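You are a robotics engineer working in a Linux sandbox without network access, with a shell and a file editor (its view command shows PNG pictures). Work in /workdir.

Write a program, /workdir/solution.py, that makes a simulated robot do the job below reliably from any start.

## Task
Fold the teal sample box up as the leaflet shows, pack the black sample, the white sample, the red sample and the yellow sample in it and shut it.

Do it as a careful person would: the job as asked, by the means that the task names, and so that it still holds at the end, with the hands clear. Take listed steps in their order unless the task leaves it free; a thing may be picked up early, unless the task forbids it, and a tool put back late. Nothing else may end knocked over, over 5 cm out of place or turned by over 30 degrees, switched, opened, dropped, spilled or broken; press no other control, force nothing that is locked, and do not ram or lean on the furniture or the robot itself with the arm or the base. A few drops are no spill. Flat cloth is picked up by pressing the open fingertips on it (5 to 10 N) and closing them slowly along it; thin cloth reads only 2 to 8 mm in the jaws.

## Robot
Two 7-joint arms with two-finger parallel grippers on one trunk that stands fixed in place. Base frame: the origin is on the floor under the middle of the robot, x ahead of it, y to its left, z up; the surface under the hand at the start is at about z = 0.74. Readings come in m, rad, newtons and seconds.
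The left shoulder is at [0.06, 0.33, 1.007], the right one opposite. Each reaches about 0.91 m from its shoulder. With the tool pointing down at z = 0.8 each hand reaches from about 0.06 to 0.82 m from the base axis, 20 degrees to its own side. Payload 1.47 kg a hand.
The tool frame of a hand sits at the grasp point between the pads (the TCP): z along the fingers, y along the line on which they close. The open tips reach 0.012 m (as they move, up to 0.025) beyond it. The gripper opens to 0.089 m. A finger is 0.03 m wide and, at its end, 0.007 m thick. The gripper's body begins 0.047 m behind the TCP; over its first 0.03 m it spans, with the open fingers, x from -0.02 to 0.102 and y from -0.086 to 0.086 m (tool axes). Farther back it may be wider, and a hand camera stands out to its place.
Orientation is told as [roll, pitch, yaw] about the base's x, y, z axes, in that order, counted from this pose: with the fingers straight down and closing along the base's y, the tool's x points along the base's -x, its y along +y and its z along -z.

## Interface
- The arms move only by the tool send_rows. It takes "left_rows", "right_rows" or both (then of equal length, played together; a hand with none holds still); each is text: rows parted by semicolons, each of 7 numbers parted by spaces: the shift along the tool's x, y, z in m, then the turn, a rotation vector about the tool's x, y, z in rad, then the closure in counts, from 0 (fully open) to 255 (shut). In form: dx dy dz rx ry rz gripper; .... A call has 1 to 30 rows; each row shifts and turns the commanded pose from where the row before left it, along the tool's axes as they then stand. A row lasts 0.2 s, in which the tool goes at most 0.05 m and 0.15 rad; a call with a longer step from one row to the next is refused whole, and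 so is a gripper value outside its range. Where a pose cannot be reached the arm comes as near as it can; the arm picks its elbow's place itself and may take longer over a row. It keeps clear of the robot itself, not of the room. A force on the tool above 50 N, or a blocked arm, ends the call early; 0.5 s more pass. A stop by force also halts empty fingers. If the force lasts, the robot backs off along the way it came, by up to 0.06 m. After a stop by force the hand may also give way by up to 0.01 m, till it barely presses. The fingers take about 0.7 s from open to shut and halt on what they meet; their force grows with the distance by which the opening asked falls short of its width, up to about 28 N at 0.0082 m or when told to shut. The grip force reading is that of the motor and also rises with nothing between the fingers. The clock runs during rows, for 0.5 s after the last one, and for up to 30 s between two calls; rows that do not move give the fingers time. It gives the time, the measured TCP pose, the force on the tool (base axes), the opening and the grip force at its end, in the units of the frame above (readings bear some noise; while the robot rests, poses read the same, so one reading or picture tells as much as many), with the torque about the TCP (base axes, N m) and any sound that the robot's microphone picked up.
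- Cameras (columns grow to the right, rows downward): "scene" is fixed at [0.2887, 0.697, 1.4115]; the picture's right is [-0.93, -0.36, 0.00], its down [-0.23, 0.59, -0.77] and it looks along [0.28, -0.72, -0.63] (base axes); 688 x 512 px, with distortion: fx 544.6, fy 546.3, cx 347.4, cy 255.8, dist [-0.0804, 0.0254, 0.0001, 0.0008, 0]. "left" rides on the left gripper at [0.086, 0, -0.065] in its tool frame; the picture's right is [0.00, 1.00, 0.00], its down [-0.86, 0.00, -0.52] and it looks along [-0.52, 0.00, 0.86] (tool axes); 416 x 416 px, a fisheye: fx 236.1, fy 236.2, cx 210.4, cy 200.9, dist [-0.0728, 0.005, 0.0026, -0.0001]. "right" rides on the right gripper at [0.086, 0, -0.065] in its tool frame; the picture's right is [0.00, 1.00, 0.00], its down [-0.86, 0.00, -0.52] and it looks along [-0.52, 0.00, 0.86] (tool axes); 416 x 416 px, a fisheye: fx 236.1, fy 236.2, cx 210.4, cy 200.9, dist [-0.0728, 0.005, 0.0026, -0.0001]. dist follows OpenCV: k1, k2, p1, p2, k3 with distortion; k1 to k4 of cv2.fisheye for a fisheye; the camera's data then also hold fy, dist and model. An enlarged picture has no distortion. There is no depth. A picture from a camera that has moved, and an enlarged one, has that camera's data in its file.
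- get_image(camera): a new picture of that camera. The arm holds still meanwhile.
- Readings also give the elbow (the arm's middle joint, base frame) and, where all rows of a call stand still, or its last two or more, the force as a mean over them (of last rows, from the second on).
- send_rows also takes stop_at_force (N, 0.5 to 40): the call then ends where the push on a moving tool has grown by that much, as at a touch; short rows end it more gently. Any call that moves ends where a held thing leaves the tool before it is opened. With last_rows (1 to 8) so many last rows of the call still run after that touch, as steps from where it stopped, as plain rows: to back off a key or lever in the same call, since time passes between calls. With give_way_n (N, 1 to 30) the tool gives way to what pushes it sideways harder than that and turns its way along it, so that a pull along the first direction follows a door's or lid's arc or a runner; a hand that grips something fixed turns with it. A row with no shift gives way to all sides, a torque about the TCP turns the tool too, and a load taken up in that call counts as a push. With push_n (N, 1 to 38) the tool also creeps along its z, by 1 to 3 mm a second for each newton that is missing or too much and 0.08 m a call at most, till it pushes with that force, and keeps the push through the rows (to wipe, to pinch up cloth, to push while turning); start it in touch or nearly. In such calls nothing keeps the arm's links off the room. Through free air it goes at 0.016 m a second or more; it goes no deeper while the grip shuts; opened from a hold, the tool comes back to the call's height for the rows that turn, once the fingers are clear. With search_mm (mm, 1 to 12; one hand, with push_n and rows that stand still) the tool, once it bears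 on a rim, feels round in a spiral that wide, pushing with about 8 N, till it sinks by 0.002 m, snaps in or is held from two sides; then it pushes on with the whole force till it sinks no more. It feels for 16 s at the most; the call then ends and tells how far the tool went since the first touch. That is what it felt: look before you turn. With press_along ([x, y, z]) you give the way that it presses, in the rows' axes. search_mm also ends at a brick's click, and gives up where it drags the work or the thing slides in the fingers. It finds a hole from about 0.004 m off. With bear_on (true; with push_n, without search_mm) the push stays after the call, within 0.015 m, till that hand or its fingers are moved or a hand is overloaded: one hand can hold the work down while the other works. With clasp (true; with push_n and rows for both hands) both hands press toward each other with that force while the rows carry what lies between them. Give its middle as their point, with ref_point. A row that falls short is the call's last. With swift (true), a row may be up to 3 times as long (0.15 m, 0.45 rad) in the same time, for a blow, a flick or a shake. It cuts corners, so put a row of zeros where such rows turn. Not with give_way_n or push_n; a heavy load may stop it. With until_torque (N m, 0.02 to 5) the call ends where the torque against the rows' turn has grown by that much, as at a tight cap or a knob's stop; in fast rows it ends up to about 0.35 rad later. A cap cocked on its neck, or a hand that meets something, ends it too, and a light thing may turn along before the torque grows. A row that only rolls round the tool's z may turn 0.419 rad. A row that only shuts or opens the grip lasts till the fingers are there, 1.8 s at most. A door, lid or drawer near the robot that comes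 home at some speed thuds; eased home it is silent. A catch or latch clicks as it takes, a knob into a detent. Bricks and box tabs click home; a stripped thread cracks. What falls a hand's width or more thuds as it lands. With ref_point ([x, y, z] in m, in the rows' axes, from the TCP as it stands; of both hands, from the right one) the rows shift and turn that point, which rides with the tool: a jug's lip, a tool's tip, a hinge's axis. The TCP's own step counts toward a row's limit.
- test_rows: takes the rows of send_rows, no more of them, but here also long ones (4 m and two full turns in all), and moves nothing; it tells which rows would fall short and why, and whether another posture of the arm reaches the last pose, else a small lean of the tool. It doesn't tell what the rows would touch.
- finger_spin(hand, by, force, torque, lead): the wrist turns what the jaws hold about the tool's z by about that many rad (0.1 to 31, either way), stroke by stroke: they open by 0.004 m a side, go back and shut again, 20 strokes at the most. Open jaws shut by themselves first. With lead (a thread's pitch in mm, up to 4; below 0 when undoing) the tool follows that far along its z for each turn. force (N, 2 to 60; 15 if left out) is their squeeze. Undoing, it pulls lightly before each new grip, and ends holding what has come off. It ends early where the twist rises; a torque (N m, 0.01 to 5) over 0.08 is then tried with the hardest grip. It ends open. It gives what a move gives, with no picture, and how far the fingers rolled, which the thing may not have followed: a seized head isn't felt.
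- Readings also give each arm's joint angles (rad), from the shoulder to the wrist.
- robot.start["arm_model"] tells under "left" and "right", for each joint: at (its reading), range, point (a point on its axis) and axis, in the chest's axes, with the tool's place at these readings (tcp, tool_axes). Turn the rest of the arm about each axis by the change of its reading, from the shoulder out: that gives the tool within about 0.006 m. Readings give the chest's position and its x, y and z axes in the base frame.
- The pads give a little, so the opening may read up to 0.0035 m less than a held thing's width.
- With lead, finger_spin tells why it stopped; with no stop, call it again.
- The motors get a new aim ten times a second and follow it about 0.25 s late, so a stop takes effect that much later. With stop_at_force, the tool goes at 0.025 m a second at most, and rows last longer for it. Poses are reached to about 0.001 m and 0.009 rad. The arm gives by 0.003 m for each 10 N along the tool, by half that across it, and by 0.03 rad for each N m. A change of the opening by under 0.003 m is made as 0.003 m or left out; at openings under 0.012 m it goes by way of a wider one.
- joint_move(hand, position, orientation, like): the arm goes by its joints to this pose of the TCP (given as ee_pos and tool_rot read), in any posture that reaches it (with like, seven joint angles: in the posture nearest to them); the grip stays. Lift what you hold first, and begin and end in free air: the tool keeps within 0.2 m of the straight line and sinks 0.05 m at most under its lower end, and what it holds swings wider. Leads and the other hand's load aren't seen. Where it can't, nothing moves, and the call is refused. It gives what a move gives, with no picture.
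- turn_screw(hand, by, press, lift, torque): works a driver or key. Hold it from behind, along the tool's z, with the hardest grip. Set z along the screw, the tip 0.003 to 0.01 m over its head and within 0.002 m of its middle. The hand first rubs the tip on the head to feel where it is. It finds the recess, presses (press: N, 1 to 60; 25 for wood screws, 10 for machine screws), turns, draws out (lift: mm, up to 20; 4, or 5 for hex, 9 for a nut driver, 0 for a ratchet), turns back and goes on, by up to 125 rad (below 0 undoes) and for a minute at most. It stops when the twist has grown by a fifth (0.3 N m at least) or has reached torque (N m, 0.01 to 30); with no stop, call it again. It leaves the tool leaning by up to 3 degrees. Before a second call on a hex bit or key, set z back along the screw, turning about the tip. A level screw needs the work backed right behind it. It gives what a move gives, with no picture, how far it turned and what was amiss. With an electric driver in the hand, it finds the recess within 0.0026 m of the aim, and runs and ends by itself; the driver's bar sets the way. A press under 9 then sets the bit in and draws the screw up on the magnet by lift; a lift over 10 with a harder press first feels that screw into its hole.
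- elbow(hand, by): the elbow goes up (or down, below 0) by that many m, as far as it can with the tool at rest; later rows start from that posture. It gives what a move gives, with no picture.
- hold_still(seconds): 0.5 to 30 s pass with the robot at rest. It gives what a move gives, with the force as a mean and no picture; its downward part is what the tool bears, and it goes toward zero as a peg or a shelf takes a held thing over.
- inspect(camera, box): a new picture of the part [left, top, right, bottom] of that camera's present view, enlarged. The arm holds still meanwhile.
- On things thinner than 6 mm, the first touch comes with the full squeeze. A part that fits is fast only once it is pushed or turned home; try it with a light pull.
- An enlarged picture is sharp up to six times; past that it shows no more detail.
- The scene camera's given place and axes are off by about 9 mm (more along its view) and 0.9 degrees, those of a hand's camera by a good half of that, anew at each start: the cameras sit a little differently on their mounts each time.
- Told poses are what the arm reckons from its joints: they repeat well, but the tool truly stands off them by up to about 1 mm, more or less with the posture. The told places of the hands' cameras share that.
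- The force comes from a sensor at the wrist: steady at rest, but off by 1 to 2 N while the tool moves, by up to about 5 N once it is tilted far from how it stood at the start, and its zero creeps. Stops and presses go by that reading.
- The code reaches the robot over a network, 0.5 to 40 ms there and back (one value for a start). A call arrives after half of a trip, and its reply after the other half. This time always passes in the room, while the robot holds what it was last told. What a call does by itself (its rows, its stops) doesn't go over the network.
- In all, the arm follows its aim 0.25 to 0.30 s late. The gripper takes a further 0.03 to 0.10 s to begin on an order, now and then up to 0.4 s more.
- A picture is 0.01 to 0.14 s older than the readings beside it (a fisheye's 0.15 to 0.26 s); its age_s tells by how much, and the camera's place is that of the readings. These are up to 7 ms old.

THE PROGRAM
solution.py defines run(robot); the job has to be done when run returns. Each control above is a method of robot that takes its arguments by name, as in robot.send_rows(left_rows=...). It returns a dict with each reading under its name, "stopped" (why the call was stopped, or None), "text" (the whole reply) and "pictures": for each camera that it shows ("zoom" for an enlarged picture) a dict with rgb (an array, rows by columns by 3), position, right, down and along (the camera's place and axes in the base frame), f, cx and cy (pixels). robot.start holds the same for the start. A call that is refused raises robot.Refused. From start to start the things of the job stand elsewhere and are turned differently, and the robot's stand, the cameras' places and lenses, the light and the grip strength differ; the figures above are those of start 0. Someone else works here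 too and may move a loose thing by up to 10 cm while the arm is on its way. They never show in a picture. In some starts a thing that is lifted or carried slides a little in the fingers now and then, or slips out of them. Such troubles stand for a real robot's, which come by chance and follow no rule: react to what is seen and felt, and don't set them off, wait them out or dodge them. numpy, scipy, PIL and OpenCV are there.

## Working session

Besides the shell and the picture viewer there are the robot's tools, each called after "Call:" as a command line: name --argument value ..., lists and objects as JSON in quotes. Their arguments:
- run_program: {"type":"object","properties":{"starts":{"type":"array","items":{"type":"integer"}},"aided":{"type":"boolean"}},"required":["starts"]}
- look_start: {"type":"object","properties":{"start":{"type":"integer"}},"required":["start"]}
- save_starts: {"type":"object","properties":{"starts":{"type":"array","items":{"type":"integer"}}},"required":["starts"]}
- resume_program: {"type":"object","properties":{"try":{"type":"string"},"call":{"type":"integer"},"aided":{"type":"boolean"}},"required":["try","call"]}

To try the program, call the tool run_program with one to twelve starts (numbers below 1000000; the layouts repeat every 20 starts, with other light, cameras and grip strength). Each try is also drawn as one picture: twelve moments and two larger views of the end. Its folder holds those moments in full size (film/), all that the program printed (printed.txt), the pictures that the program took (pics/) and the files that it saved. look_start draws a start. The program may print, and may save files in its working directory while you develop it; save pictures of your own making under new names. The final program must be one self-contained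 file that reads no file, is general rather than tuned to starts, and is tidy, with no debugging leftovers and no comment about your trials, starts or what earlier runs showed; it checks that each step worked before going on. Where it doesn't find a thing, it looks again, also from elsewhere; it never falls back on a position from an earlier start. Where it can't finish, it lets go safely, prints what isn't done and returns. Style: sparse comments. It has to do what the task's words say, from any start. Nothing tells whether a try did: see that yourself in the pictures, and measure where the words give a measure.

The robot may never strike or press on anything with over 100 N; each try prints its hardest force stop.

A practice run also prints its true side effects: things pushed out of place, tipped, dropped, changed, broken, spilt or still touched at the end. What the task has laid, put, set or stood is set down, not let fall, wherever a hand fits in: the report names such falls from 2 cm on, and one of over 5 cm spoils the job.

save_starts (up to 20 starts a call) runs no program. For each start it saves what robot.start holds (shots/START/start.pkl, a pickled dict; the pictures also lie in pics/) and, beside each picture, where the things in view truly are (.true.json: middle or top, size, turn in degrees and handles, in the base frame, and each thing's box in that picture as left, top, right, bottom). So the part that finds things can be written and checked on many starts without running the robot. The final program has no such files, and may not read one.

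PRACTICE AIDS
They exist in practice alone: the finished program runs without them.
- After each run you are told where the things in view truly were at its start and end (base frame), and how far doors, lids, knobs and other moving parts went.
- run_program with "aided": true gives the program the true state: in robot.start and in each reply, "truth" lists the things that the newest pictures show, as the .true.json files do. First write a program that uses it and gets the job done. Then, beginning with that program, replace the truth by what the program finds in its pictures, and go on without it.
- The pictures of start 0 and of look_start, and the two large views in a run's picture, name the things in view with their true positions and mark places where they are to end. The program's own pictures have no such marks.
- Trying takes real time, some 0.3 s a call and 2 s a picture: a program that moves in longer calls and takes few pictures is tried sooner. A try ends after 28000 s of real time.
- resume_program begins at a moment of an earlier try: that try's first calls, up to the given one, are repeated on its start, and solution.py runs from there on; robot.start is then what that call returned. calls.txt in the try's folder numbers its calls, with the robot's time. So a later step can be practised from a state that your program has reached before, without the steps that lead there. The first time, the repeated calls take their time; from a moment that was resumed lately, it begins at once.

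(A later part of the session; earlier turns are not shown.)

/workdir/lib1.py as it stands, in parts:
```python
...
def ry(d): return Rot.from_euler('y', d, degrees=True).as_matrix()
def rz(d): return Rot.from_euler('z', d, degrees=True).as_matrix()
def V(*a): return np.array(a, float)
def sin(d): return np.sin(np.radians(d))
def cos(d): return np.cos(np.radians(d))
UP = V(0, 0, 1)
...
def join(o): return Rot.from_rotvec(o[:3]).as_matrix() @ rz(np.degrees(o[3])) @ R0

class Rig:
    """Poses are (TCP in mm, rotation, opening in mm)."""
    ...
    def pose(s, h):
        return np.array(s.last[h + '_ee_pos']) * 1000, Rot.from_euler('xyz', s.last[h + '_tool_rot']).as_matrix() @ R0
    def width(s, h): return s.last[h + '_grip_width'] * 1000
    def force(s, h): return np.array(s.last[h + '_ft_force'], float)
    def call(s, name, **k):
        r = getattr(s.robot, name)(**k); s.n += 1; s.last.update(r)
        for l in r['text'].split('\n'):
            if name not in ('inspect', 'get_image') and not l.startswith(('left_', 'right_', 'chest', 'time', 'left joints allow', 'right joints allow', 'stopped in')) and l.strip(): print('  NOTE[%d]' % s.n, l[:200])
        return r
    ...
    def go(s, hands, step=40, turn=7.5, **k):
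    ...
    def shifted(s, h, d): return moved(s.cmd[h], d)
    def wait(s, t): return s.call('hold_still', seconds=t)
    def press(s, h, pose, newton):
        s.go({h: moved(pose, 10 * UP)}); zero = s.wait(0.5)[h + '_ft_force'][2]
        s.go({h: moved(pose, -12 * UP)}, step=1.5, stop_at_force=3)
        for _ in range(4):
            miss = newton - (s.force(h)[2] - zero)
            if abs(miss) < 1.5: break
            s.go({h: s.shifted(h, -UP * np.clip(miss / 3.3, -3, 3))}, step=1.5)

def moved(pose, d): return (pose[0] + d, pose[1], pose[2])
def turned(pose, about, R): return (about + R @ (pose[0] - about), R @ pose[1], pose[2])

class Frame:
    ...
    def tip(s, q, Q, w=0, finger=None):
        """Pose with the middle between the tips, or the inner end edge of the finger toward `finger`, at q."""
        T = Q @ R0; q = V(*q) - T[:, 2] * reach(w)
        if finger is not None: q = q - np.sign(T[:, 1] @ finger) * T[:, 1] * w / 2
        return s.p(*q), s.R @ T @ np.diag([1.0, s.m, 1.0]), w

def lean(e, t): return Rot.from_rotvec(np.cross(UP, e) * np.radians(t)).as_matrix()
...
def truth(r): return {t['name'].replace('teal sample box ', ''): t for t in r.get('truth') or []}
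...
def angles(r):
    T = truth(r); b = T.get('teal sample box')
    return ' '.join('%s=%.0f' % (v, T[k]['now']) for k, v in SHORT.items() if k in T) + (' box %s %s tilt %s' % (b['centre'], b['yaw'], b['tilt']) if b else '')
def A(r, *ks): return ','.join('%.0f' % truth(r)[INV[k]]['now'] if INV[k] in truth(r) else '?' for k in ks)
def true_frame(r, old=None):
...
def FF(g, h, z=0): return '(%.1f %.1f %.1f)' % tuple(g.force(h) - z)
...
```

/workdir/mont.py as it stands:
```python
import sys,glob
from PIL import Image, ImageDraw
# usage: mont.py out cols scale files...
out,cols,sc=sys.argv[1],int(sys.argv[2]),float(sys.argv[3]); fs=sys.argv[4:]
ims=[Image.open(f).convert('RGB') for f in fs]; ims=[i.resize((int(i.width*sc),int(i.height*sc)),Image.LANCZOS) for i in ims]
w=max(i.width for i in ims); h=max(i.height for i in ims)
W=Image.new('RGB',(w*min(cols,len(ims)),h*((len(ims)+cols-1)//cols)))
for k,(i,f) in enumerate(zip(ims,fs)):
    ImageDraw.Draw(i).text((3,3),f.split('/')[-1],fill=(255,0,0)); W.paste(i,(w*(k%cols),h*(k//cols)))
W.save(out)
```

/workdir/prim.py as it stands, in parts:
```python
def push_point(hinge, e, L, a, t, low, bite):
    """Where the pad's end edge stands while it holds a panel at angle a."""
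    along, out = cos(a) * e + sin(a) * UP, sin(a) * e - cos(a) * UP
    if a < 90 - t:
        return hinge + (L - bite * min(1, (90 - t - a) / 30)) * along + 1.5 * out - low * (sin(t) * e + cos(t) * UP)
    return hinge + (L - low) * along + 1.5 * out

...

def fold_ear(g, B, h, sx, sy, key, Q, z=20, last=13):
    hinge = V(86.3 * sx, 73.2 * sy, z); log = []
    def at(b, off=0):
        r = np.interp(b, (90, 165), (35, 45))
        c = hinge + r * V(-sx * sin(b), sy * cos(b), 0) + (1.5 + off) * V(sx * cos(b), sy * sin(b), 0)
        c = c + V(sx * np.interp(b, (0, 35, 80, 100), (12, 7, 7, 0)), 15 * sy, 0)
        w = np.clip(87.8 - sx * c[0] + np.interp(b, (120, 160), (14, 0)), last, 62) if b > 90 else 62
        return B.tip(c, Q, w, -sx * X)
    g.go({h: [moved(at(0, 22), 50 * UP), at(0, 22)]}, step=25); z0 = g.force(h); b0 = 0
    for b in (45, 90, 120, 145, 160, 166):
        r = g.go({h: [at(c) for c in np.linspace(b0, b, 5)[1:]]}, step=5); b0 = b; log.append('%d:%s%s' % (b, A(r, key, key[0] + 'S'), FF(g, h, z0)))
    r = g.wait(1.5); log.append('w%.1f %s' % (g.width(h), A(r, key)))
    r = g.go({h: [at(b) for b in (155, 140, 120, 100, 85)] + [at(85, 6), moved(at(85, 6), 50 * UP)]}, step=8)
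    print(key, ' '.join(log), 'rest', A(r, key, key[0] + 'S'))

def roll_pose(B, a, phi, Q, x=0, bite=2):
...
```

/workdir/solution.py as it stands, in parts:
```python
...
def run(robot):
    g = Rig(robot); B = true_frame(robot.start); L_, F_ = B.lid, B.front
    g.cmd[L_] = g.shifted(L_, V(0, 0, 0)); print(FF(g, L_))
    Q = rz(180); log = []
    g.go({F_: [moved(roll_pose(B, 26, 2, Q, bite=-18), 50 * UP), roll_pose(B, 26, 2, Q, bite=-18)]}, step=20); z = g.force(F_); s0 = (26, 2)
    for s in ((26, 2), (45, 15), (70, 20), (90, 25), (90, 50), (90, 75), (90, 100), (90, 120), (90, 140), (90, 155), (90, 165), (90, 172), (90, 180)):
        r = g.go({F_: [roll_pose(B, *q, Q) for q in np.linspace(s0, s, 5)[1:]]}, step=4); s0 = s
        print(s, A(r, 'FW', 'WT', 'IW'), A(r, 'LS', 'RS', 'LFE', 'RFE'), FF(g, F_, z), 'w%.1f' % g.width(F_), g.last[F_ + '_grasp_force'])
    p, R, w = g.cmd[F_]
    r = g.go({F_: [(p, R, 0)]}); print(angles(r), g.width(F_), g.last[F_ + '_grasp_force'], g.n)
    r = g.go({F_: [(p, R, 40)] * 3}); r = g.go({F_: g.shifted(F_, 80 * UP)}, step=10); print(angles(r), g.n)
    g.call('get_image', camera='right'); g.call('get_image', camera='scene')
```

Call:
resume_program --try "runs/019_start7" --call 94 --aided true

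```text
start 7: the program ran to its end; ended at 272 s after 21 calls; force stops 0; side effects: sample box is still touched; picture: runs/020_start7/film.png
truly, at the start (base frame, m): teal sample box middle [0.582, -0.102, 0.741], turned -1.0 degrees; black sample middle [0.731, 0.239, 0.761], turned -7.0 degrees; teal sample box inside top [0.582, -0.1, 0.743], turned -1.0 degrees; white sample middle [0.742, 0.334, 0.761], turned -7.0 degrees; red sample middle [0.716, -0.438, 0.761], turned 122.0 degrees; yellow sample middle [0.634, -0.489, 0.761], turned 122.0 degrees; teal sample box left lid wing middle [0.484, 0.098, 0.741], turned to 0.0 degrees (shut 90.0, open 0.0); teal sample box left back ear middle [0.473, -0.001, 0.741], turned to 0.0 degrees (shut 90.0, open 0.0); teal sample box lid middle [0.584, 0.094, 0.741], turned to 0.0 degrees (shut 90.0, open 0.0); teal sample box left front ear middle [0.471, -0.203, 0.741], turned to -0.0 degrees (shut 90.0, open 0.0); teal sample box back wall middle [0.583, -0.001, 0.741], turned to -0.0 degrees (shut 90.0, open 0.0); teal sample box lid flap middle [0.585, 0.185, 0.741], turned to 0.0 degrees (shut 90.0, open 0.0); teal sample box left side middle [0.472, -0.101, 0.741], turned to 0.0 degrees (shut 90.0, open 0.0); teal sample box inner wall middle [0.581, -0.257, 0.741], turned to 0.0 degrees (shut 90.0, open 0.0); teal sample box wall top middle [0.581, -0.23, 0.741], turned to -0.0 degrees (shut 90.0, open 0.0); teal sample box front wall middle [0.581, -0.203, 0.741], turned to -0.0 degrees (shut 90.0, open 0.0)
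truly, at the end (base frame, m): teal sample box middle [0.439, -0.052, 0.741], turned -2.0 degrees; black sample middle [0.731, 0.239, 0.761], turned -7.0 degrees; teal sample box inside top [0.439, -0.051, 0.743], turned -2.0 degrees; white sample middle [0.742, 0.334, 0.761], turned -7.0 degrees; red sample middle [0.716, -0.438, 0.761], turned 122.0 degrees; yellow sample middle [0.634, -0.489, 0.761], turned 122.0 degrees; teal sample box inner wall middle [0.436, -0.165, 0.806], turned to 37.9 degrees (shut 90.0, open 0.0); teal sample box back wall middle [0.442, 0.048, 0.741], turned to 0.0 degrees (shut 90.0, open 0.0); teal sample box wall top middle [0.436, -0.164, 0.78], turned to 6.9 degrees (shut 90.0, open 0.0); teal sample box front wall middle [0.436, -0.145, 0.759], turned to 47.3 degrees (shut 90.0, open 0.0); teal sample box left side middle [0.346, -0.05, 0.765], turned to 74.5 degrees (shut 90.0, open 0.0); teal sample box right side middle [0.532, -0.055, 0.765], turned to 74.6 degrees (shut 90.0, open 0.0); teal sample box left back ear middle [0.35, 0.051, 0.765], turned to 0.1 degrees (shut 90.0, open 0.0); teal sample box left front ear middle [0.372, -0.122, 0.772], turned to 94.1 degrees (shut 90.0, open 0.0); teal sample box right front ear middle [0.502, -0.126, 0.772], turned to 93.6 degrees (shut 90.0, open 0.0); teal sample box right back ear middle [0.535, 0.045, 0.765], turned to 0.0 degrees (shut 90.0, open 0.0)
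truly, parts that move: teal sample box left lid wing turns from 90 (shut) to 0 (open) degrees: 0 at the start, 0 to 0 on the way, 0 at the end; teal sample box left back ear turns from 90 (shut) to 0 (open) degrees: 0 at the start, 0 to 0.1 on the way, 0.1 at the end; teal sample box lid turns from 90 (shut) to 0 (open) degrees: 0 at the start, 0 to 0 on the way, -0 at the end; teal sample box left front ear turns from 90 (shut) to 0 (open) degrees: -0 at the start, -0 to 166 on the way, 94.1 at the end; teal sample box back wall turns from 90 (shut) to 0 (open) degrees: -0 at the start, -0 to -0 on the way, 0 at the end; teal sample box lid flap turns from 90 (shut) to 0 (open) degrees: 0 at the start, 0 to 0 on the way, 0 at the end; teal sample box left side turns from 90 (shut) to 0 (open) degrees: 0 at the start, 0 to 89 on the way, 74.5 at the end; teal sample box inner wall turns from 90 (shut) to 0 (open) degrees: 0 at the start, 0 to 66.8 on the way, 37.9 at the end
(-0.9 1.8 20.3)
(26, 2) 24,1,1 74,75,94,94 (-1.4 -1.8 1.3) w55.6 0.0
(45, 15) 46,5,4 74,75,94,94 (-0.6 -2.0 1.2) w55.9 0.0
(70, 20) 66,7,6 74,75,94,94 (1.5 -1.9 1.8) w54.4 0.0
(90, 25) 80,7,6 74,75,94,94 (-0.1 -1.5 3.5) w57.1 0.4
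(90, 50) 82,7,6 74,75,94,94 (0.1 -1.2 3.7) w58.8 1.3
(90, 75) 86,7,6 74,75,94,94 (-0.6 -1.3 4.1) w60.4 1.5
(90, 100) 86,10,9 74,75,94,94 (-3.3 -0.5 14.1) w61.9 5.8
(90, 120) 70,19,35 74,75,94,94 (-2.5 -4.0 10.6) w69.6 8.0
(90, 140) 69,19,46 74,75,94,94 (-3.4 -2.4 10.7) w70.1 8.0
(90, 155) 68,19,55 74,75,94,94 (-2.4 -2.7 9.6) w69.6 8.1
(90, 165) 68,18,60 74,75,94,94 (0.5 -1.1 6.6) w69.1 8.0
(90, 172) 68,18,64 74,75,94,94 (1.3 -0.9 5.8) w68.8 7.7
(90, 180) 64,18,67 74,75,94,94 (0.8 -1.4 6.1) w68.8 7.7
LS=74 RS=75 LFE=94 RFE=94 LBE=0 RBE=0 FW=64 WT=18 IW=67 BW=0 box [0.439, -0.061, 0.741] -2.0 tilt 0 68.8 8.0 15
  STOP stopped in row 4 (right hand): the held thing left the tool; the commanded pose is now the measured one
  STOP stopped in row 4 (right hand): the held thing left the tool; the commanded pose is now the measured one
LS=74 RS=75 LFE=94 RFE=94 LBE=0 RBE=0 FW=47 WT=7 IW=38 BW=0 box [0.439, -0.052, 0.741] -2.0 tilt 0 19
```

```bash
cd /workdir && ls runs/020_start7/film runs/020_start7/pics | head -40; python3 mont.py v/m.png 3 0.8 runs/019_start7/pics/*right.png runs/020_start7/pics/*right.png runs/020_start7/pics/*scene.png
```

```text
runs/020_start7/film:
00_126s.png
01_133s.png
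02_150s.png
03_160s.png
04_169s.png
05_178s.png
06_202s.png
07_215s.png
08_227s.png
09_255s.png
10_272s.png
11_272s.png

runs/020_start7/pics:
147_right.json
147_right.png
148_scene.json
148_scene.png
```

View /workdir/v/m.png

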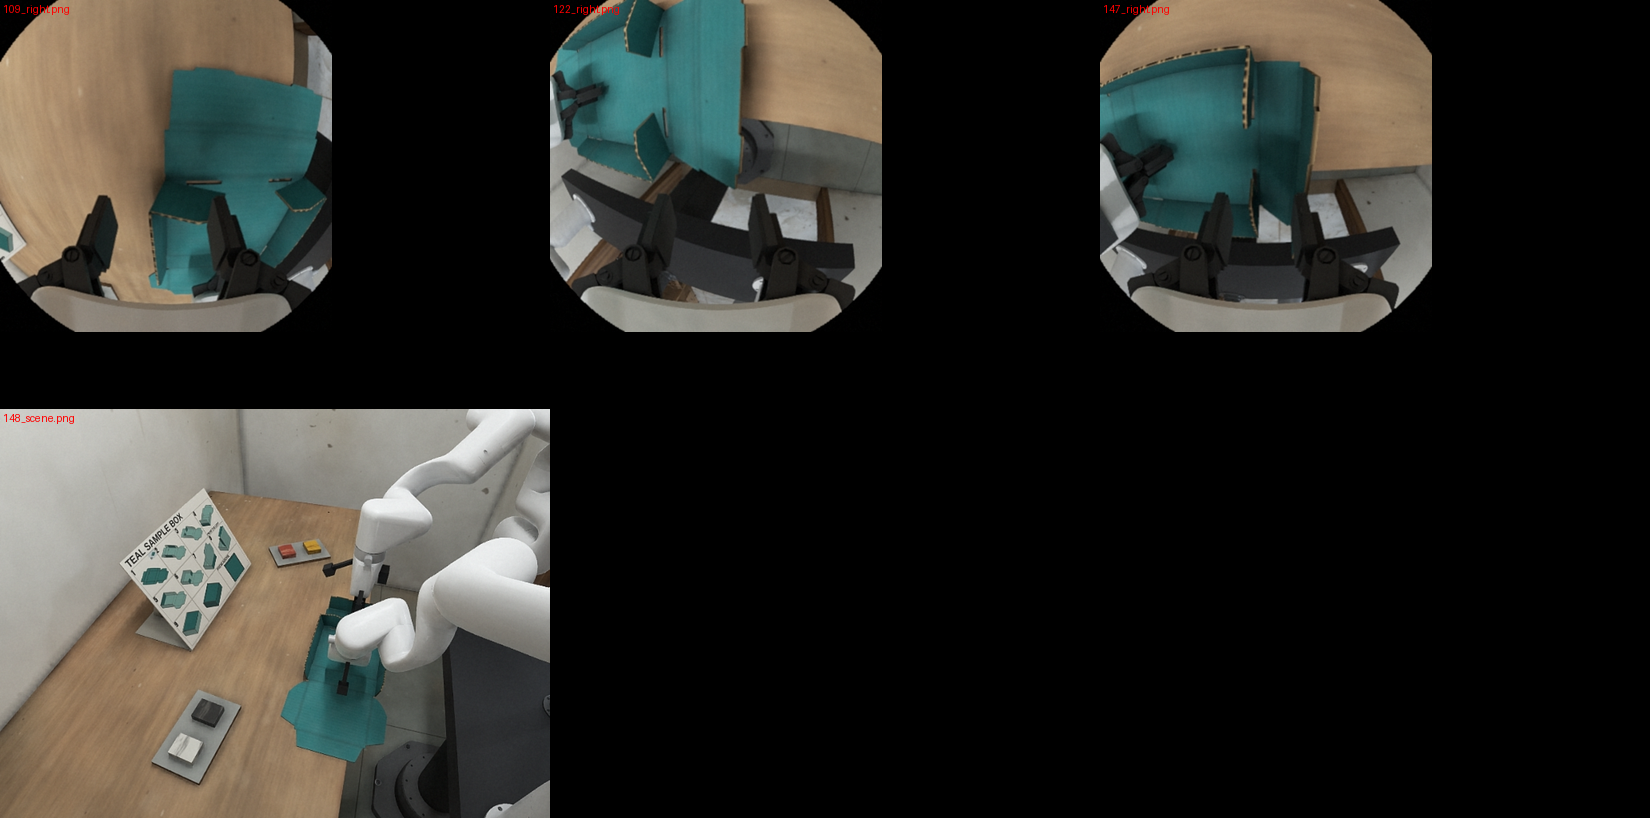

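```bash
cd /workdir && cat >> prim.py <<'EOF'

def push_pose(B, a, phi, Q, x=0, bite=3, t=20, low=12, w=40):
    D = lambda d: -cos(d) * Y + sin(d) * UP
    bend = V(x, -76.5, 1.5) + 48 * D(a) + 6.8 * D(a + phi / 2)
    return B.tip(push_point(bend, -Y, 46.7, a + phi, t, low, bite), lean(-Y, t) @ Q, w, -Y)
EOF
cat > e10.py <<'EOF'
def run(robot):
    g = Rig(robot); B = true_frame(robot.start); L_, F_ = B.lid, B.front
    Q = rz(180)
    def rep(s, z): print(s, A(g.last, 'FW', 'WT', 'IW'), A(g.last, 'LS', 'RS', 'LFE', 'RFE'), FF(g, F_, z), 'w%.1f' % g.width(F_), g.last[F_ + '_grasp_force'])
    g.go({F_: [moved(push_pose(B, 26, 2, Q, bite=-15), 50 * UP), push_pose(B, 26, 2, Q, bite=-15)]}, step=20); z = g.force(F_); s0 = (26, 2)
    for s in ((26, 2), (45, 15), (70, 20), (90, 25), (90, 50), (90, 75), (90, 100), (90, 120), (90, 135)):
        r = g.go({F_: [push_pose(B, *q, Q) for q in np.linspace(s0, s, 5)[1:]]}, step=4); s0 = s; rep(s, z)
    g.call('get_image', camera='right'); g.wait(5)
    g.go({F_: [push_pose(B, *q, Q) for q in ((90, 120), (85, 105), (80, 90), (70, 75), (60, 65), (50, 55), (42, 45))]}, step=6)
    g.go({F_: g.shifted(F_, V(0, -10, 50))}); rep('rest', z); print(g.n); g.call('get_image', camera='right')
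    s0 = (42, 50)
    g.go({F_: [moved(roll_pose(B, *s0, Q), V(0, -10, 40)), moved(roll_pose(B, *s0, Q), V(0, -10, 0))]}, step=20)
    for s in ((50, 62), (70, 75), (90, 90), (90, 110), (90, 125), (90, 140), (90, 155), (90, 165), (90, 172), (90, 180)):
        r = g.go({F_: [roll_pose(B, *q, Q) for q in np.linspace(s0, s, 5)[1:]]}, step=4); s0 = s; rep(s, z)
        if s[1] in (75, 125, 165): g.call('get_image', camera='right')
    p, R, w = g.cmd[F_]
    r = g.go({F_: [(p, R, 0)]}); print(angles(r), g.width(F_), g.last[F_ + '_grasp_force'], g.n)
    r = g.go({F_: [(p, R, 40)] * 3}); r = g.go({F_: g.shifted(F_, 80 * UP)}, step=10); print(angles(r), g.n)
    g.call('get_image', camera='right')
EOF
cat lib1.py prim.py e10.py > solution.py
```

```text
(no output)
```

Call:
resume_program --try "runs/019_start7" --call 94 --aided true

```text
start 7: the program ran to its end; ended at 271 s after 34 calls; force stops 0; side effects: sample box is still touched; picture: runs/021_start7/film.png
truly, at the start (base frame, m): teal sample box middle [0.582, -0.102, 0.741], turned -1.0 degrees; black sample middle [0.731, 0.239, 0.761], turned -7.0 degrees; teal sample box inside top [0.582, -0.1, 0.743], turned -1.0 degrees; white sample middle [0.742, 0.334, 0.761], turned -7.0 degrees; red sample middle [0.716, -0.438, 0.761], turned 122.0 degrees; yellow sample middle [0.634, -0.489, 0.761], turned 122.0 degrees; teal sample box left lid wing middle [0.484, 0.098, 0.741], turned to 0.0 degrees (shut 90.0, open 0.0); teal sample box left back ear middle [0.473, -0.001, 0.741], turned to 0.0 degrees (shut 90.0, open 0.0); teal sample box lid middle [0.584, 0.094, 0.741], turned to 0.0 degrees (shut 90.0, open 0.0); teal sample box left front ear middle [0.471, -0.203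, 0.741], turned to -0.0 degrees (shut 90.0, open 0.0); teal sample box back wall middle [0.583, -0.001, 0.741], turned to -0.0 degrees (shut 90.0, open 0.0); teal sample box lid flap middle [0.585, 0.185, 0.741], turned to 0.0 degrees (shut 90.0, open 0.0); teal sample box left side middle [0.472, -0.101, 0.741], turned to 0.0 degrees (shut 90.0, open 0.0); teal sample box inner wall middle [0.581, -0.257, 0.741], turned to 0.0 degrees (shut 90.0, open 0.0); teal sample box wall top middle [0.581, -0.23, 0.741], turned to -0.0 degrees (shut 90.0, open 0.0); teal sample box front wall middle [0.581, -0.203, 0.741], turned to -0.0 degrees (shut 90.0, open 0.0)
truly, at the end (base frame, m): teal sample box middle [0.439, -0.057, 0.741], turned -2.0 degrees; black sample middle [0.731, 0.239, 0.761], turned -7.0 degrees; teal sample box inside top [0.44, -0.055, 0.743], turned -2.0 degrees; white sample middle [0.742, 0.334, 0.761], turned -7.0 degrees; red sample middle [0.716, -0.438, 0.761], turned 122.0 degrees; yellow sample middle [0.634, -0.489, 0.761], turned 122.0 degrees; teal sample box inner wall middle [0.437, -0.13, 0.802], turned to 1.5 degrees (shut 90.0, open 0.0); teal sample box back wall middle [0.442, 0.044, 0.741], turned to 0.0 degrees (shut 90.0, open 0.0); teal sample box wall top middle [0.437, -0.152, 0.787], turned to 80.9 degrees (shut 90.0, open 0.0); teal sample box front wall middle [0.437, -0.144, 0.763], turned to 63.5 degrees (shut 90.0, open 0.0); teal sample box left side middle [0.342, -0.054, 0.763], turned to 63.0 degrees (shut 90.0, open 0.0); teal sample box right side middle [0.537, -0.059, 0.763], turned to 63.0 degrees (shut 90.0, open 0.0); teal sample box left front ear middle [0.366, -0.122, 0.776], turned to 101.9 degrees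 (shut 90.0, open 0.0); teal sample box right front ear middle [0.509, -0.126, 0.776], turned to 101.8 degrees (shut 90.0, open 0.0); teal sample box left back ear middle [0.345, 0.046, 0.763], turned to 0.1 degrees (shut 90.0, open 0.0); teal sample box right back ear middle [0.54, 0.041, 0.763], turned to 0.0 degrees (shut 90.0, open 0.0)
truly, parts that move: teal sample box left lid wing turns from 90 (shut) to 0 (open) degrees: 0 at the start, 0 to 0 on the way, 0 at the end; teal sample box left back ear turns from 90 (shut) to 0 (open) degrees: 0 at the start, 0 to 0.1 on the way, 0.1 at the end; teal sample box lid turns from 90 (shut) to 0 (open) degrees: 0 at the start, 0 to 0 on the way, -0 at the end; teal sample box left front ear turns from 90 (shut) to 0 (open) degrees: -0 at the start, -0 to 171.7 on the way, 101.9 at the end; teal sample box back wall turns from 90 (shut) to 0 (open) degrees: -0 at the start, -0 to -0 on the way, 0 at the end; teal sample box lid flap turns from 90 (shut) to 0 (open) degrees: 0 at the start, 0 to 0 on the way, 0 at the end; teal sample box left side turns from 90 (shut) to 0 (open) degrees: 0 at the start, 0 to 74.5 on the way, 63 at the end; teal sample box inner wall turns from 90 (shut) to 0 (open) degrees: 0 at the start, -2.2 to 12.6 on the way, 1.5 at the end
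(26, 2) 27,1,1 74,75,94,94 (-0.2 -0.6 0.1) w39.6 0.9
(45, 15) 48,5,4 74,75,94,94 (-0.9 -0.8 -0.6) w39.6 0.8
(70, 20) 74,6,5 74,75,94,94 (0.4 -1.3 -0.7) w39.6 0.3
(90, 25) 94,8,6 74,75,106,106 (-0.1 -2.2 0.2) w40.0 1.1
(90, 50) 100,14,12 70,73,130,137 (0.1 -1.6 4.0) w40.0 0.1
(90, 75) 104,29,13 68,70,142,148 (0.1 -2.0 3.4) w40.8 0.6
(90, 100) 107,45,12 65,66,146,148 (-0.6 -1.7 3.7) w41.5 0.8
(90, 120) 108,49,9 63,64,147,148 (-0.8 -1.3 4.4) w43.9 1.1
(90, 135) 108,51,9 62,62,146,146 (-0.2 2.4 6.0) w45.1 3.6
  STOP stopped in row 4 (right hand): the held thing left the tool; the commanded pose is now the measured one
rest 62,28,2 62,62,94,94 (-0.3 -0.1 -0.4) w40.0 0.2
15
(50, 62) 67,28,2 62,62,94,94 (-0.1 0.0 -0.3) w54.4 0.1
(70, 75) 90,30,2 62,62,98,98 (-0.5 -0.9 0.7) w54.4 0.1
(90, 90) 105,48,6 65,65,139,139 (-0.5 -0.9 4.5) w55.9 1.1
(90, 110) 107,66,9 67,67,158,158 (-1.7 1.5 10.2) w52.0 4.2
(90, 125) 109,98,8 64,64,169,169 (0.1 0.3 4.8) w42.8 1.4
(90, 140) 109,115,8 63,63,172,172 (-0.1 2.1 5.4) w33.6 2.4
(90, 155) 107,119,5 63,63,171,171 (-2.5 4.0 13.5) w26.8 3.4
(90, 165) 105,126,2 63,63,171,171 (-3.3 4.3 17.7) w25.2 11.6
(90, 172) 103,130,-1 63,63,170,170 (-5.4 4.4 22.5) w23.6 16.7
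(90, 180) 101,134,-2 63,63,170,170 (-5.7 4.7 24.3) w22.8 18.8
LS=63 RS=63 LFE=170 RFE=170 LBE=0 RBE=0 FW=101 WT=134 IW=-2 BW=0 box [0.44, -0.064, 0.741] -2.0 tilt 0 22.8 18.6 31
LS=63 RS=63 LFE=102 RFE=102 LBE=0 RBE=0 FW=64 WT=81 IW=2 BW=0 box [0.439, -0.057, 0.741] -2.0 tilt 0 33
```

```bash
cd /workdir
cat > e11.py <<'EOF'
def pinch_side(g, B, h, sx, y, a, Q, z=14):
    hinge = B.p(86.3 * sx, y, 1.5)
    def at(d, w, dz=0): return turned(B.tip((86.3 * sx, y, z + dz), Q, w), hinge, B.R @ ry(sx * d) @ B.R.T)
    g.go({h: [at(90 - a, 30, 70), at(90 - a, 30)]}, step=20)
    g.go({h: [at(90 - a, w) for w in (22, 15, 10, 5, 0, 0, 0, 0)]})
    r = g.go({h: [at(d, 0) for d in np.linspace(90 - a, 0, 4)] + [at(0, 0, -2)]}, step=2, turn=2)
    print('pinched', angles(r), g.width(h), g.last[h + '_grasp_force'], FF(g, h))

def run(robot):
    g = Rig(robot); B = true_frame(robot.start); L_, F_ = B.lid, B.front
    g.go({L_: g.shifted(L_, 80 * UP)}, step=10); B = true_frame(g.last)
    pinch_side(g, B, L_, 1, 35, 75, lean(Y, 25) @ rz(270), z=18); B = true_frame(g.last); print(g.n)
    Q = rz(180); x = 30
    def rep(s, z): print(s, A(g.last, 'FW', 'WT', 'IW'), A(g.last, 'LS', 'RS', 'LFE', 'RFE'), FF(g, F_, z), 'w%.1f' % g.width(F_), g.last[F_ + '_grasp_force'], truth(g.last).get('teal sample box', {}).get('tilt'), np.round(true_frame(g.last, B).o[:2] - B.o[:2]))
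    g.go({F_: [moved(push_pose(B, 26, 2, Q, x, bite=-15), 50 * UP), push_pose(B, 26, 2, Q, x, bite=-15)]}, step=20); z = g.force(F_); s0 = (26, 2)
    for s in ((26, 2), (45, 10), (70, 12), (90, 15), (90, 50), (90, 75), (90, 100), (90, 120), (90, 135)):
        r = g.go({F_: [push_pose(B, *q, Q, x) for q in np.linspace(s0, s, 5)[1:]]}, step=4); s0 = s; rep(s, z)
    g.call('get_image', camera='right'); g.wait(5)
    g.go({F_: [push_pose(B, *q, Q, x) for q in ((90, 120), (85, 105), (80, 90), (70, 75), (60, 65), (50, 55), (42, 45))]}, step=6)
    g.go({F_: g.shifted(F_, V(0, -10, 50))}); rep('rest', z); print(g.n); g.call('get_image', camera='right')
    s0 = (42, 50)
    g.go({F_: [moved(roll_pose(B, *s0, Q, x), V(0, -10, 40)), moved(roll_pose(B, *s0, Q, x), V(0, -10, 0))]}, step=20)
    for s in ((50, 62), (70, 75), (90, 90), (90, 110), (90, 125), (90, 140), (90, 155), (90, 165), (90, 172), (90, 180)):
        r = g.go({F_: [roll_pose(B, *q, Q, x) for q in np.linspace(s0, s, 5)[1:]]}, step=4); s0 = s; rep(s, z)
        if s[1] in (75, 125, 165): g.call('get_image', camera='right')
    p, R, w = g.cmd[F_]
    r = g.go({F_: [(p, R, 0)]}); print(angles(r), g.width(F_), g.last[F_ + '_grasp_force'], g.n)
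    r = g.go({F_: [(p, R, 40)] * 3}); r = g.go({F_: g.shifted(F_, 80 * UP)}, step=10); print(angles(r), g.n)
    g.call('get_image', camera='right')
EOF
cat lib1.py prim.py e11.py > solution.py
```

```text
(no output)
```

Call:
resume_program --try "runs/019_start7" --call 94 --aided true

```text
start 7: the program ran to its end; ended at 308 s after 37 calls; force stops 0; side effects: sample box is still touched; sample box right side is still touched; picture: runs/022_start7/film.png
truly, at the start (base frame, m): teal sample box middle [0.582, -0.102, 0.741], turned -1.0 degrees; black sample middle [0.731, 0.239, 0.761], turned -7.0 degrees; teal sample box inside top [0.582, -0.1, 0.743], turned -1.0 degrees; white sample middle [0.742, 0.334, 0.761], turned -7.0 degrees; red sample middle [0.716, -0.438, 0.761], turned 122.0 degrees; yellow sample middle [0.634, -0.489, 0.761], turned 122.0 degrees; teal sample box left lid wing middle [0.484, 0.098, 0.741], turned to 0.0 degrees (shut 90.0, open 0.0); teal sample box left back ear middle [0.473, -0.001, 0.741], turned to 0.0 degrees (shut 90.0, open 0.0); teal sample box lid middle [0.584, 0.094, 0.741], turned to 0.0 degrees (shut 90.0, open 0.0); teal sample box left front ear middle [0.471, -0.203, 0.741], turned to -0.0 degrees (shut 90.0, open 0.0); teal sample box back wall middle [0.583, -0.001, 0.741], turned to -0.0 degrees (shut 90.0, open 0.0); teal sample box lid flap middle [0.585, 0.185, 0.741], turned to 0.0 degrees (shut 90.0, open 0.0); teal sample box left side middle [0.472, -0.101, 0.741], turned to 0.0 degrees (shut 90.0, open 0.0); teal sample box inner wall middle [0.581, -0.257, 0.741], turned to 0.0 degrees (shut 90.0, open 0.0); teal sample box wall top middle [0.581, -0.23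, 0.741], turned to -0.0 degrees (shut 90.0, open 0.0); teal sample box front wall middle [0.581, -0.203, 0.741], turned to -0.0 degrees (shut 90.0, open 0.0)
truly, at the end (base frame, m): teal sample box middle [0.435, -0.061, 0.742], turned -2.0 degrees; black sample middle [0.731, 0.239, 0.761], turned -7.0 degrees; teal sample box inside top [0.435, -0.06, 0.743], turned -2.0 degrees; white sample middle [0.742, 0.334, 0.761], turned -7.0 degrees; red sample middle [0.716, -0.438, 0.761], turned 122.0 degrees; yellow sample middle [0.634, -0.489, 0.761], turned 122.0 degrees; teal sample box right side middle [0.522, -0.064, 0.766], turned to 89.7 degrees (shut 90.0, open 0.0); teal sample box right back ear middle [0.525, 0.036, 0.765], turned to 0.0 degrees (shut 90.0, open 0.0); teal sample box inner wall middle [0.432, -0.159, 0.809], turned to 1.4 degrees (shut 90.0, open 0.0); teal sample box wall top middle [0.432, -0.166, 0.783], turned to 52.1 degrees (shut 90.0, open 0.0); teal sample box right front ear middle [0.49, -0.136, 0.766], turned to 91.1 degrees (shut 90.0, open 0.0); teal sample box front wall middle [0.432, -0.153, 0.761], turned to 52.4 degrees (shut 90.0, open 0.0); teal sample box back wall middle [0.438, 0.039, 0.741], turned to 0.0 degrees (shut 90.0, open 0.0); teal sample box left front ear middle [0.369, -0.13, 0.772], turned to 94.2 degrees (shut 90.0, open 0.0); teal sample box right lid wing middle [0.541, 0.135, 0.742], turned to 0.0 degrees (shut 90.0, open 0.0); teal sample box left side middle [0.342, -0.059, 0.765], turned to 75.1 degrees (shut 90.0, open 0.0)
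truly, parts that move: teal sample box left lid wing turns from 90 (shut) to 0 (open) degrees: 0 at the start, 0 to 0 on the way, 0 at the end; teal sample box left back ear turns from 90 (shut) to 0 (open) degrees: 0 at the start, 0 to 0.1 on the way, 0.1 at the end; teal sample box lid turns from 90 (shut) to 0 (open) degrees: 0 at the start, 0 to 0 on the way, -0 at the end; teal sample box left front ear turns from 90 (shut) to 0 (open) degrees: -0 at the start, -0 to 118.5 on the way, 94.2 at the end; teal sample box back wall turns from 90 (shut) to 0 (open) degrees: -0 at the start, -0 to 0.4 on the way, 0 at the end; teal sample box lid flap turns from 90 (shut) to 0 (open) degrees: 0 at the start, 0 to 0 on the way, 0 at the end; teal sample box left side turns from 90 (shut) to 0 (open) degrees: 0 at the start, 0 to 91.7 on the way, 75.1 at the end; teal sample box inner wall turns from 90 (shut) to 0 (open) degrees: 0 at the start, 0 to 12.8 on the way, 1.4 at the end
pinched RS=89 LFE=94 RFE=94 RBE=0 FW=26 WT=1 IW=1 BW=0 LID=-0 RW=0 box [0.435, -0.06, 0.742] -2.0 tilt 0 3.2 16.9 (1.4 1.3 7.3)
4
(26, 2) 28,1,1 ?,89,94,94 (0.1 -1.1 0.1) w40.8 0.8 0 [ 0. -0.]
(45, 10) 46,4,4 ?,89,94,94 (-0.2 -0.9 -0.7) w40.8 0.8 0 [ 0. -0.]
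(70, 12) 70,6,5 ?,89,94,94 (-0.5 -1.5 -0.9) w41.3 0.8 0 [ 0. -1.]
(90, 15) 91,6,5 74,90,94,94 (-0.7 -2.3 -0.1) w41.3 1.2 0 [ 0. -0.]
(90, 50) 91,30,13 74,89,98,109 (-1.4 -3.5 2.4) w41.5 1.6 0 [ 0. -0.]
(90, 75) 91,54,13 77,90,108,109 (-1.6 -2.2 4.2) w41.3 0.5 0 [ 1. -0.]
(90, 100) 91,78,12 88,90,118,110 (-2.3 -2.3 5.4) w41.3 0.4 0 [ 1. -0.]
(90, 120) 91,83,11 90,90,118,111 (-0.3 -3.6 7.2) w43.2 1.3 0 [ 1. -0.]
(90, 135) 91,84,10 90,90,118,110 (0.2 -2.1 4.6) w44.4 0.2 0 [ 1. -0.]
rest 52,48,2 75,90,93,94 (-0.1 -0.6 0.1) w40.8 0.1 0 [ 0. -0.]
18
(50, 62) 56,49,2 ?,90,93,94 (0.2 -0.8 0.2) w54.0 0.1 0 [ 0. -1.]
(70, 75) 76,59,2 75,90,93,94 (-0.8 -0.9 1.2) w54.0 0.1 0 [ 0. -1.]
(90, 90) 91,72,6 81,90,115,94 (-0.6 -1.7 3.1) w55.6 0.6 0 [ 0. -0.]
(90, 110) 91,87,8 91,90,118,94 (-1.3 0.2 7.4) w50.8 3.1 0 [ 0. -0.]
(90, 125) 91,87,9 92,90,118,94 (-9.3 0.3 23.5) w49.6 13.4 0 [ 0. -0.]
(90, 140) 90,87,10 92,90,118,94 (-8.9 5.3 24.5) w52.8 16.5 0 [ 0. -1.]
(90, 155) 82,95,8 91,90,102,89 (-1.6 -5.4 11.4) w43.9 10.0 0 [ 0. -1.]
(90, 165) 87,81,4 86,90,102,89 (0.7 -5.6 9.6) w35.2 6.0 0 [ 0. -1.]
(90, 172) 89,81,5 86,90,105,90 (-1.4 -1.7 11.3) w35.2 6.6 0 [ 0. -1.]
(90, 180) 87,84,5 87,90,103,90 (0.4 -0.5 9.2) w34.8 5.2 0 [ 0. -1.]
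LS=87 RS=90 LFE=103 RFE=90 RBE=0 FW=87 WT=85 IW=5 BW=0 LID=-0 RW=0 box [0.435, -0.061, 0.741] -2.0 tilt 0 34.8 4.8 34
LS=75 RS=90 LFE=94 RFE=91 RBE=0 FW=52 WT=52 IW=1 BW=0 LID=-0 RW=0 box [0.435, -0.061, 0.742] -2.0 tilt 0 36
```

```bash
cd /workdir
cat >> prim.py <<'EOF'

def settle(g, h, pose, n=2):
    for _ in range(n): g.go({h: g.shifted(h, np.clip(pose[0] - g.pose(h)[0], -5, 5))}, step=2)

def overfold(g, B, h, hinge, e, L, a0, top, Q, keys, t=20, hold=15):
    Q = lean(e, t) @ Q; log = []
    def at(a, b=2): return B.tip(push_point(hinge, e, L, a, t, np.interp(a, (100, 140), (10, 16)), b), Q, np.interp(a, (100, 130), (40, 0)), e)
    g.go({h: [moved(at(a0 - 15), 50 * UP), at(a0 - 15)]}); z = g.force(h)
    for a in (100, 130, 140, top):
        r = g.go({h: [at(b) for b in np.linspace(a0, a, 5)[1:]]}, step=3); a0 = a; log.append('%d:%s%s' % (a, A(r, *keys), FF(g, h, z)))
    for i in range(2):
        settle(g, h, at(top), 1); log.append('s:%s%s%s' % (A(g.last, *keys), FF(g, h, z), np.round(g.pose(h)[0] - at(top)[0], 1)))
    g.wait(hold)
    r = g.go({h: [at(b) for b in np.arange(top - 10, 79, -10)] + [moved(at(80), B.R @ (4 * e + 40 * UP))]}, step=8)
    print(' '.join(log), 'rest', A(r, *keys))
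EOF
sed -i 's/def fold_ear(g, B, h, sx, sy, key, Q, z=20, last=13):/def fold_ear(g, B, h, sx, sy, key, Q, z=20, last=13, top=166):/; s/for b in (45, 90, 120, 145, 160, 166):/for b in (45, 90, 120, 145, top):/; s/at(b) for b in (155, 140, 120, 100, 85)\] + \[at(85, 6), moved(at(85, 6), 50 \* UP)\]/at(b) for b in (145, 120, 100, 92)] + [at(92, 12), moved(at(92, 12), 50 * UP)]/; s/moved(at(0, 22), 50 \* UP), at(0, 22)\]/moved(at(0, 36), 50 * UP), at(0, 36)]/' prim.py
cat > e12.py <<'EOF'
def run(robot):
    g = Rig(robot); B = true_frame(robot.start); L_, F_ = B.lid, B.front
    overfold(g, B, F_, V(-86.3, -45, 1.5), -X, 48.4, 75, 152, rz(90), ('LS', 'LFE', 'LBE')); B = true_frame(g.last)
    g.go({F_: g.shifted(F_, V(0, -40, 30))})
    overfold(g, B, F_, V(86.3, -45, 1.5), X, 48.4, 75, 152, rz(90), ('RS', 'RFE', 'RBE')); print(g.n)
    g.go({F_: g.shifted(F_, V(0, -60, 30)), L_: g.shifted(L_, 20 * UP)}, step=10); B = true_frame(g.last)
    g.press(L_, B.tip((0, 40, 8), lean(Y, 30) @ rz(270), 0), 22); B = true_frame(g.last)
    fold_ear(g, B, F_, -1, -1, 'LFE', rz(90), top=156); B = true_frame(g.last)
    fold_ear(g, B, F_, 1, -1, 'RFE', rz(90), top=156); B = true_frame(g.last)
    print(g.n, angles(g.last))
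    g.go({F_: B.tip((-68, -200, 80), rz(180), 50)})
    Q = lean(-Y, 20) @ rz(180); log = []; hinge = V(-68, -76.5, 1.5)
    def at(a, b=4): return B.tip(push_point(hinge, -Y, 103, a, 20, 10, b), Q, 50, -Y)
    g.go({F_: [moved(at(0, -14), 50 * UP), at(0, -14)]}, step=15); z = g.force(F_); a0 = 0
    for a in (0, 15, 30, 45, 60):
        r = g.go({F_: [at(b) for b in np.linspace(a0, a, 5)[1:]]}, step=3); a0 = a; log.append('%d:%s%s' % (a, A(r, 'FW', 'WT', 'IW', 'LS', 'LFE'), FF(g, F_, z)))
    g.wait(3)
    r = g.go({F_: [at(b) for b in (50, 40, 30, 20)] + [at(20, -15), moved(at(20, -15), 50 * UP)]}, step=6)
    print(' '.join(log), 'rest', angles(r), g.n); B = true_frame(g.last)
    Q = rz(180); x = 0
    def rep(s, z): print(s, A(g.last, 'FW', 'WT', 'IW'), A(g.last, 'LS', 'RS', 'LFE', 'RFE'), FF(g, F_, z), 'w%.1f' % g.width(F_), np.round(true_frame(g.last, B).o[:2] - B.o[:2]))
    g.go({F_: [moved(push_pose(B, 26, 2, Q, x, bite=-15), 50 * UP), push_pose(B, 26, 2, Q, x, bite=-15)]}, step=20); z = g.force(F_); s0 = (26, 2)
    for s in ((26, 2), (70, 12), (90, 15), (90, 50), (88, 70), (86, 85), (88, 100), (90, 120), (90, 135)):
        r = g.go({F_: [push_pose(B, *q, Q, x) for q in np.linspace(s0, s, 5)[1:]]}, step=4); s0 = s; rep(s, z)
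    g.call('get_image', camera='right'); print(g.n)
EOF
cat lib1.py prim.py e12.py > solution.py
```

```text
(no output)
```

Call:
resume_program --try "runs/018_start7" --call 57 --aided true

```text
start 7: the program ran to its end; ended at 290 s after 63 calls; force stops 0; side effects: sample box is still touched; sample box inner is still touched; picture: runs/023_start7/film.png
truly, at the start (base frame, m): teal sample box middle [0.582, -0.102, 0.741], turned -1.0 degrees; black sample middle [0.731, 0.239, 0.761], turned -7.0 degrees; teal sample box inside top [0.582, -0.1, 0.743], turned -1.0 degrees; white sample middle [0.742, 0.334, 0.761], turned -7.0 degrees; red sample middle [0.716, -0.438, 0.761], turned 122.0 degrees; yellow sample middle [0.634, -0.489, 0.761], turned 122.0 degrees; teal sample box left lid wing middle [0.484, 0.098, 0.741], turned to 0.0 degrees (shut 90.0, open 0.0); teal sample box left back ear middle [0.473, -0.001, 0.741], turned to 0.0 degrees (shut 90.0, open 0.0); teal sample box lid middle [0.584, 0.094, 0.741], turned to 0.0 degrees (shut 90.0, open 0.0); teal sample box left front ear middle [0.471, -0.203, 0.741], turned to -0.0 degrees (shut 90.0, open 0.0); teal sample box back wall middle [0.583, -0.001, 0.741], turned to -0.0 degrees (shut 90.0, open 0.0); teal sample box lid flap middle [0.585, 0.185, 0.741], turned to 0.0 degrees (shut 90.0, open 0.0); teal sample box left side middle [0.472, -0.101, 0.741], turned to 0.0 degrees (shut 90.0, open 0.0); teal sample box inner wall middle [0.581, -0.257, 0.741], turned to 0.0 degrees (shut 90.0, open 0.0); teal sample box wall top middle [0.581, -0.23, 0.741], turned to -0.0 degrees (shut 90.0, open 0.0); teal sample box front wall middle [0.581, -0.203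, 0.741], turned to -0.0 degrees (shut 90.0, open 0.0)
truly, at the end (base frame, m): teal sample box middle [0.44, -0.061, 0.741], turned -2.0 degrees; black sample middle [0.731, 0.239, 0.761], turned -7.0 degrees; teal sample box inside top [0.44, -0.059, 0.743], turned -2.0 degrees; white sample middle [0.742, 0.334, 0.761], turned -7.0 degrees; red sample middle [0.716, -0.438, 0.761], turned 122.0 degrees; yellow sample middle [0.634, -0.489, 0.761], turned 122.0 degrees; teal sample box inner wall middle [0.438, -0.108, 0.781], turned to 10.6 degrees (shut 90.0, open 0.0); teal sample box wall top middle [0.438, -0.134, 0.789], turned to 97.3 degrees (shut 90.0, open 0.0); teal sample box front wall middle [0.437, -0.138, 0.766], turned to 90.6 degrees (shut 90.0, open 0.0); teal sample box back wall middle [0.443, 0.04, 0.741], turned to 0.0 degrees (shut 90.0, open 0.0); teal sample box left front ear middle [0.38, -0.132, 0.765], turned to 91.3 degrees (shut 90.0, open 0.0); teal sample box right front ear middle [0.495, -0.136, 0.766], turned to 90.1 degrees (shut 90.0, open 0.0); teal sample box left side middle [0.353, -0.059, 0.766], turned to 90.2 degrees (shut 90.0, open 0.0); teal sample box right side middle [0.526, -0.064, 0.766], turned to 90.0 degrees (shut 90.0, open 0.0); teal sample box left back ear middle [0.345, 0.039, 0.765], turned to -24.8 degrees (shut 90.0, open 0.0); teal sample box right back ear middle [0.542, 0.033, 0.765], turned to -29.9 degrees (shut 90.0, open 0.0)
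truly, parts that move: teal sample box left lid wing turns from 90 (shut) to 0 (open) degrees: 0 at the start, 0 to 0 on the way, 0 at the end; teal sample box left back ear turns from 90 (shut) to 0 (open) degrees: 0 at the start, -47 to 0.1 on the way, -24.8 at the end; teal sample box lid turns from 90 (shut) to 0 (open) degrees: 0 at the start, 0 to 0 on the way, -0 at the end; teal sample box left front ear turns from 90 (shut) to 0 (open) degrees: -0 at the start, -47.1 to 157.3 on the way, 91.3 at the end; teal sample box back wall turns from 90 (shut) to 0 (open) degrees: -0 at the start, -0 to -0 on the way, 0 at the end; teal sample box lid flap turns from 90 (shut) to 0 (open) degrees: 0 at the start, 0 to 0 on the way, 0 at the end; teal sample box left side turns from 90 (shut) to 0 (open) degrees: 0 at the start, 0 to 151.2 on the way, 90.2 at the end; teal sample box inner wall turns from 90 (shut) to 0 (open) degrees: 0 at the start, 0 to 13 on the way, 10.6 at the end
100:98,0,0(-1.0 0.0 -0.1) 130:126,0,0(-0.1 -5.0 18.6) 140:135,-1,-1(1.4 -5.5 20.9) 152:142,-15,-15(-2.8 -7.1 28.5) s:147,-29,-29(6.5 -3.2 22.3)[5.  1.5 3.5] s:149,-36,-36(13.7 -2.7 24.5)[3.8 1.9 1.6] rest 90,-25,-25
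100:98,0,0(1.1 -0.1 1.2) 130:120,0,0(-6.3 -2.1 17.2) 140:121,0,0(-8.0 -4.7 26.5) 152:124,0,0(-8.2 -6.1 32.2) s:140,-10,-10(-5.9 -1.6 21.8)[-2.6  0.8  5.7] s:146,-25,-25(-13.1 -2.3 26.7)[-3.9  0.8  1.3] rest 92,-30,-30
19
LFE 45:42,91(-0.5 -0.9 -0.2) 90:91,91(-0.8 -0.9 -0.2) 120:123,92(0.0 -0.1 -0.3) 145:147,86(0.4 -0.3 0.0) 156:157,84(-0.1 0.1 -0.9) w22.3 157 rest 88,84
RFE 45:44,92(1.3 -0.3 -0.6) 90:88,92(0.3 -0.5 -0.6) 120:117,90(0.3 -0.7 -0.3) 145:140,87(-0.3 -0.4 -0.6) 156:153,90(0.4 -1.1 -0.5) w22.3 153 rest 85,88
43 LS=84 RS=88 LFE=88 RFE=85 LBE=-25 RBE=-30 FW=-0 WT=0 IW=-0 BW=0 box [0.439, -0.061, 0.741] -1.0 tilt 0
0:-0,0,-0,84,88(-0.5 -5.7 0.5) 15:8,6,5,84,88(-0.4 -4.5 0.2) 30:19,10,9,84,88(-1.2 -4.0 0.2) 45:34,11,10,84,88(-0.6 -2.2 0.0) 60:50,9,8,84,88(-0.4 -0.9 -1.3) rest LS=84 RS=88 LFE=88 RFE=85 LBE=-25 RBE=-30 FW=25 WT=1 IW=1 BW=0 box [0.439, -0.061, 0.741] -2.0 tilt 0 52
(26, 2) 25,1,1 84,88,88,85 (0.2 -0.3 0.2) w40.8 [0. 0.]
(70, 12) 69,6,5 84,87,88,87 (0.8 -1.2 -0.7) w41.3 [0. 0.]
(90, 15) 90,6,5 84,87,90,90 (-0.1 -1.2 -0.1) w41.3 [0. 0.]
(90, 50) 91,29,13 84,87,92,90 (-1.3 -1.7 4.7) w41.3 [0. 0.]
(88, 70) 91,44,13 84,87,93,91 (-0.7 -1.4 4.1) w41.5 [0. 0.]
(86, 85) 91,55,13 85,88,95,91 (-0.9 -0.9 4.0) w41.5 [0. 0.]
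(88, 100) 91,74,13 87,88,96,91 (-1.0 -1.2 4.1) w42.0 [0. 0.]
(90, 120) 90,95,11 90,90,92,90 (-1.2 -0.7 6.1) w42.0 [0. 0.]
(90, 135) 91,97,11 90,90,91,90 (0.0 -1.0 4.8) w43.2 [0. 0.]
63
```

```bash
cd /workdir && python3 -c "
from PIL import Image; import glob
f=sorted(glob.glob('runs/023_start7/pics/*right.png'))[-1]
Image.open(f).crop((60,100,360,400)).resize((750,750),Image.LANCZOS).save('v/m.png')"
```

```text
(no output)
```

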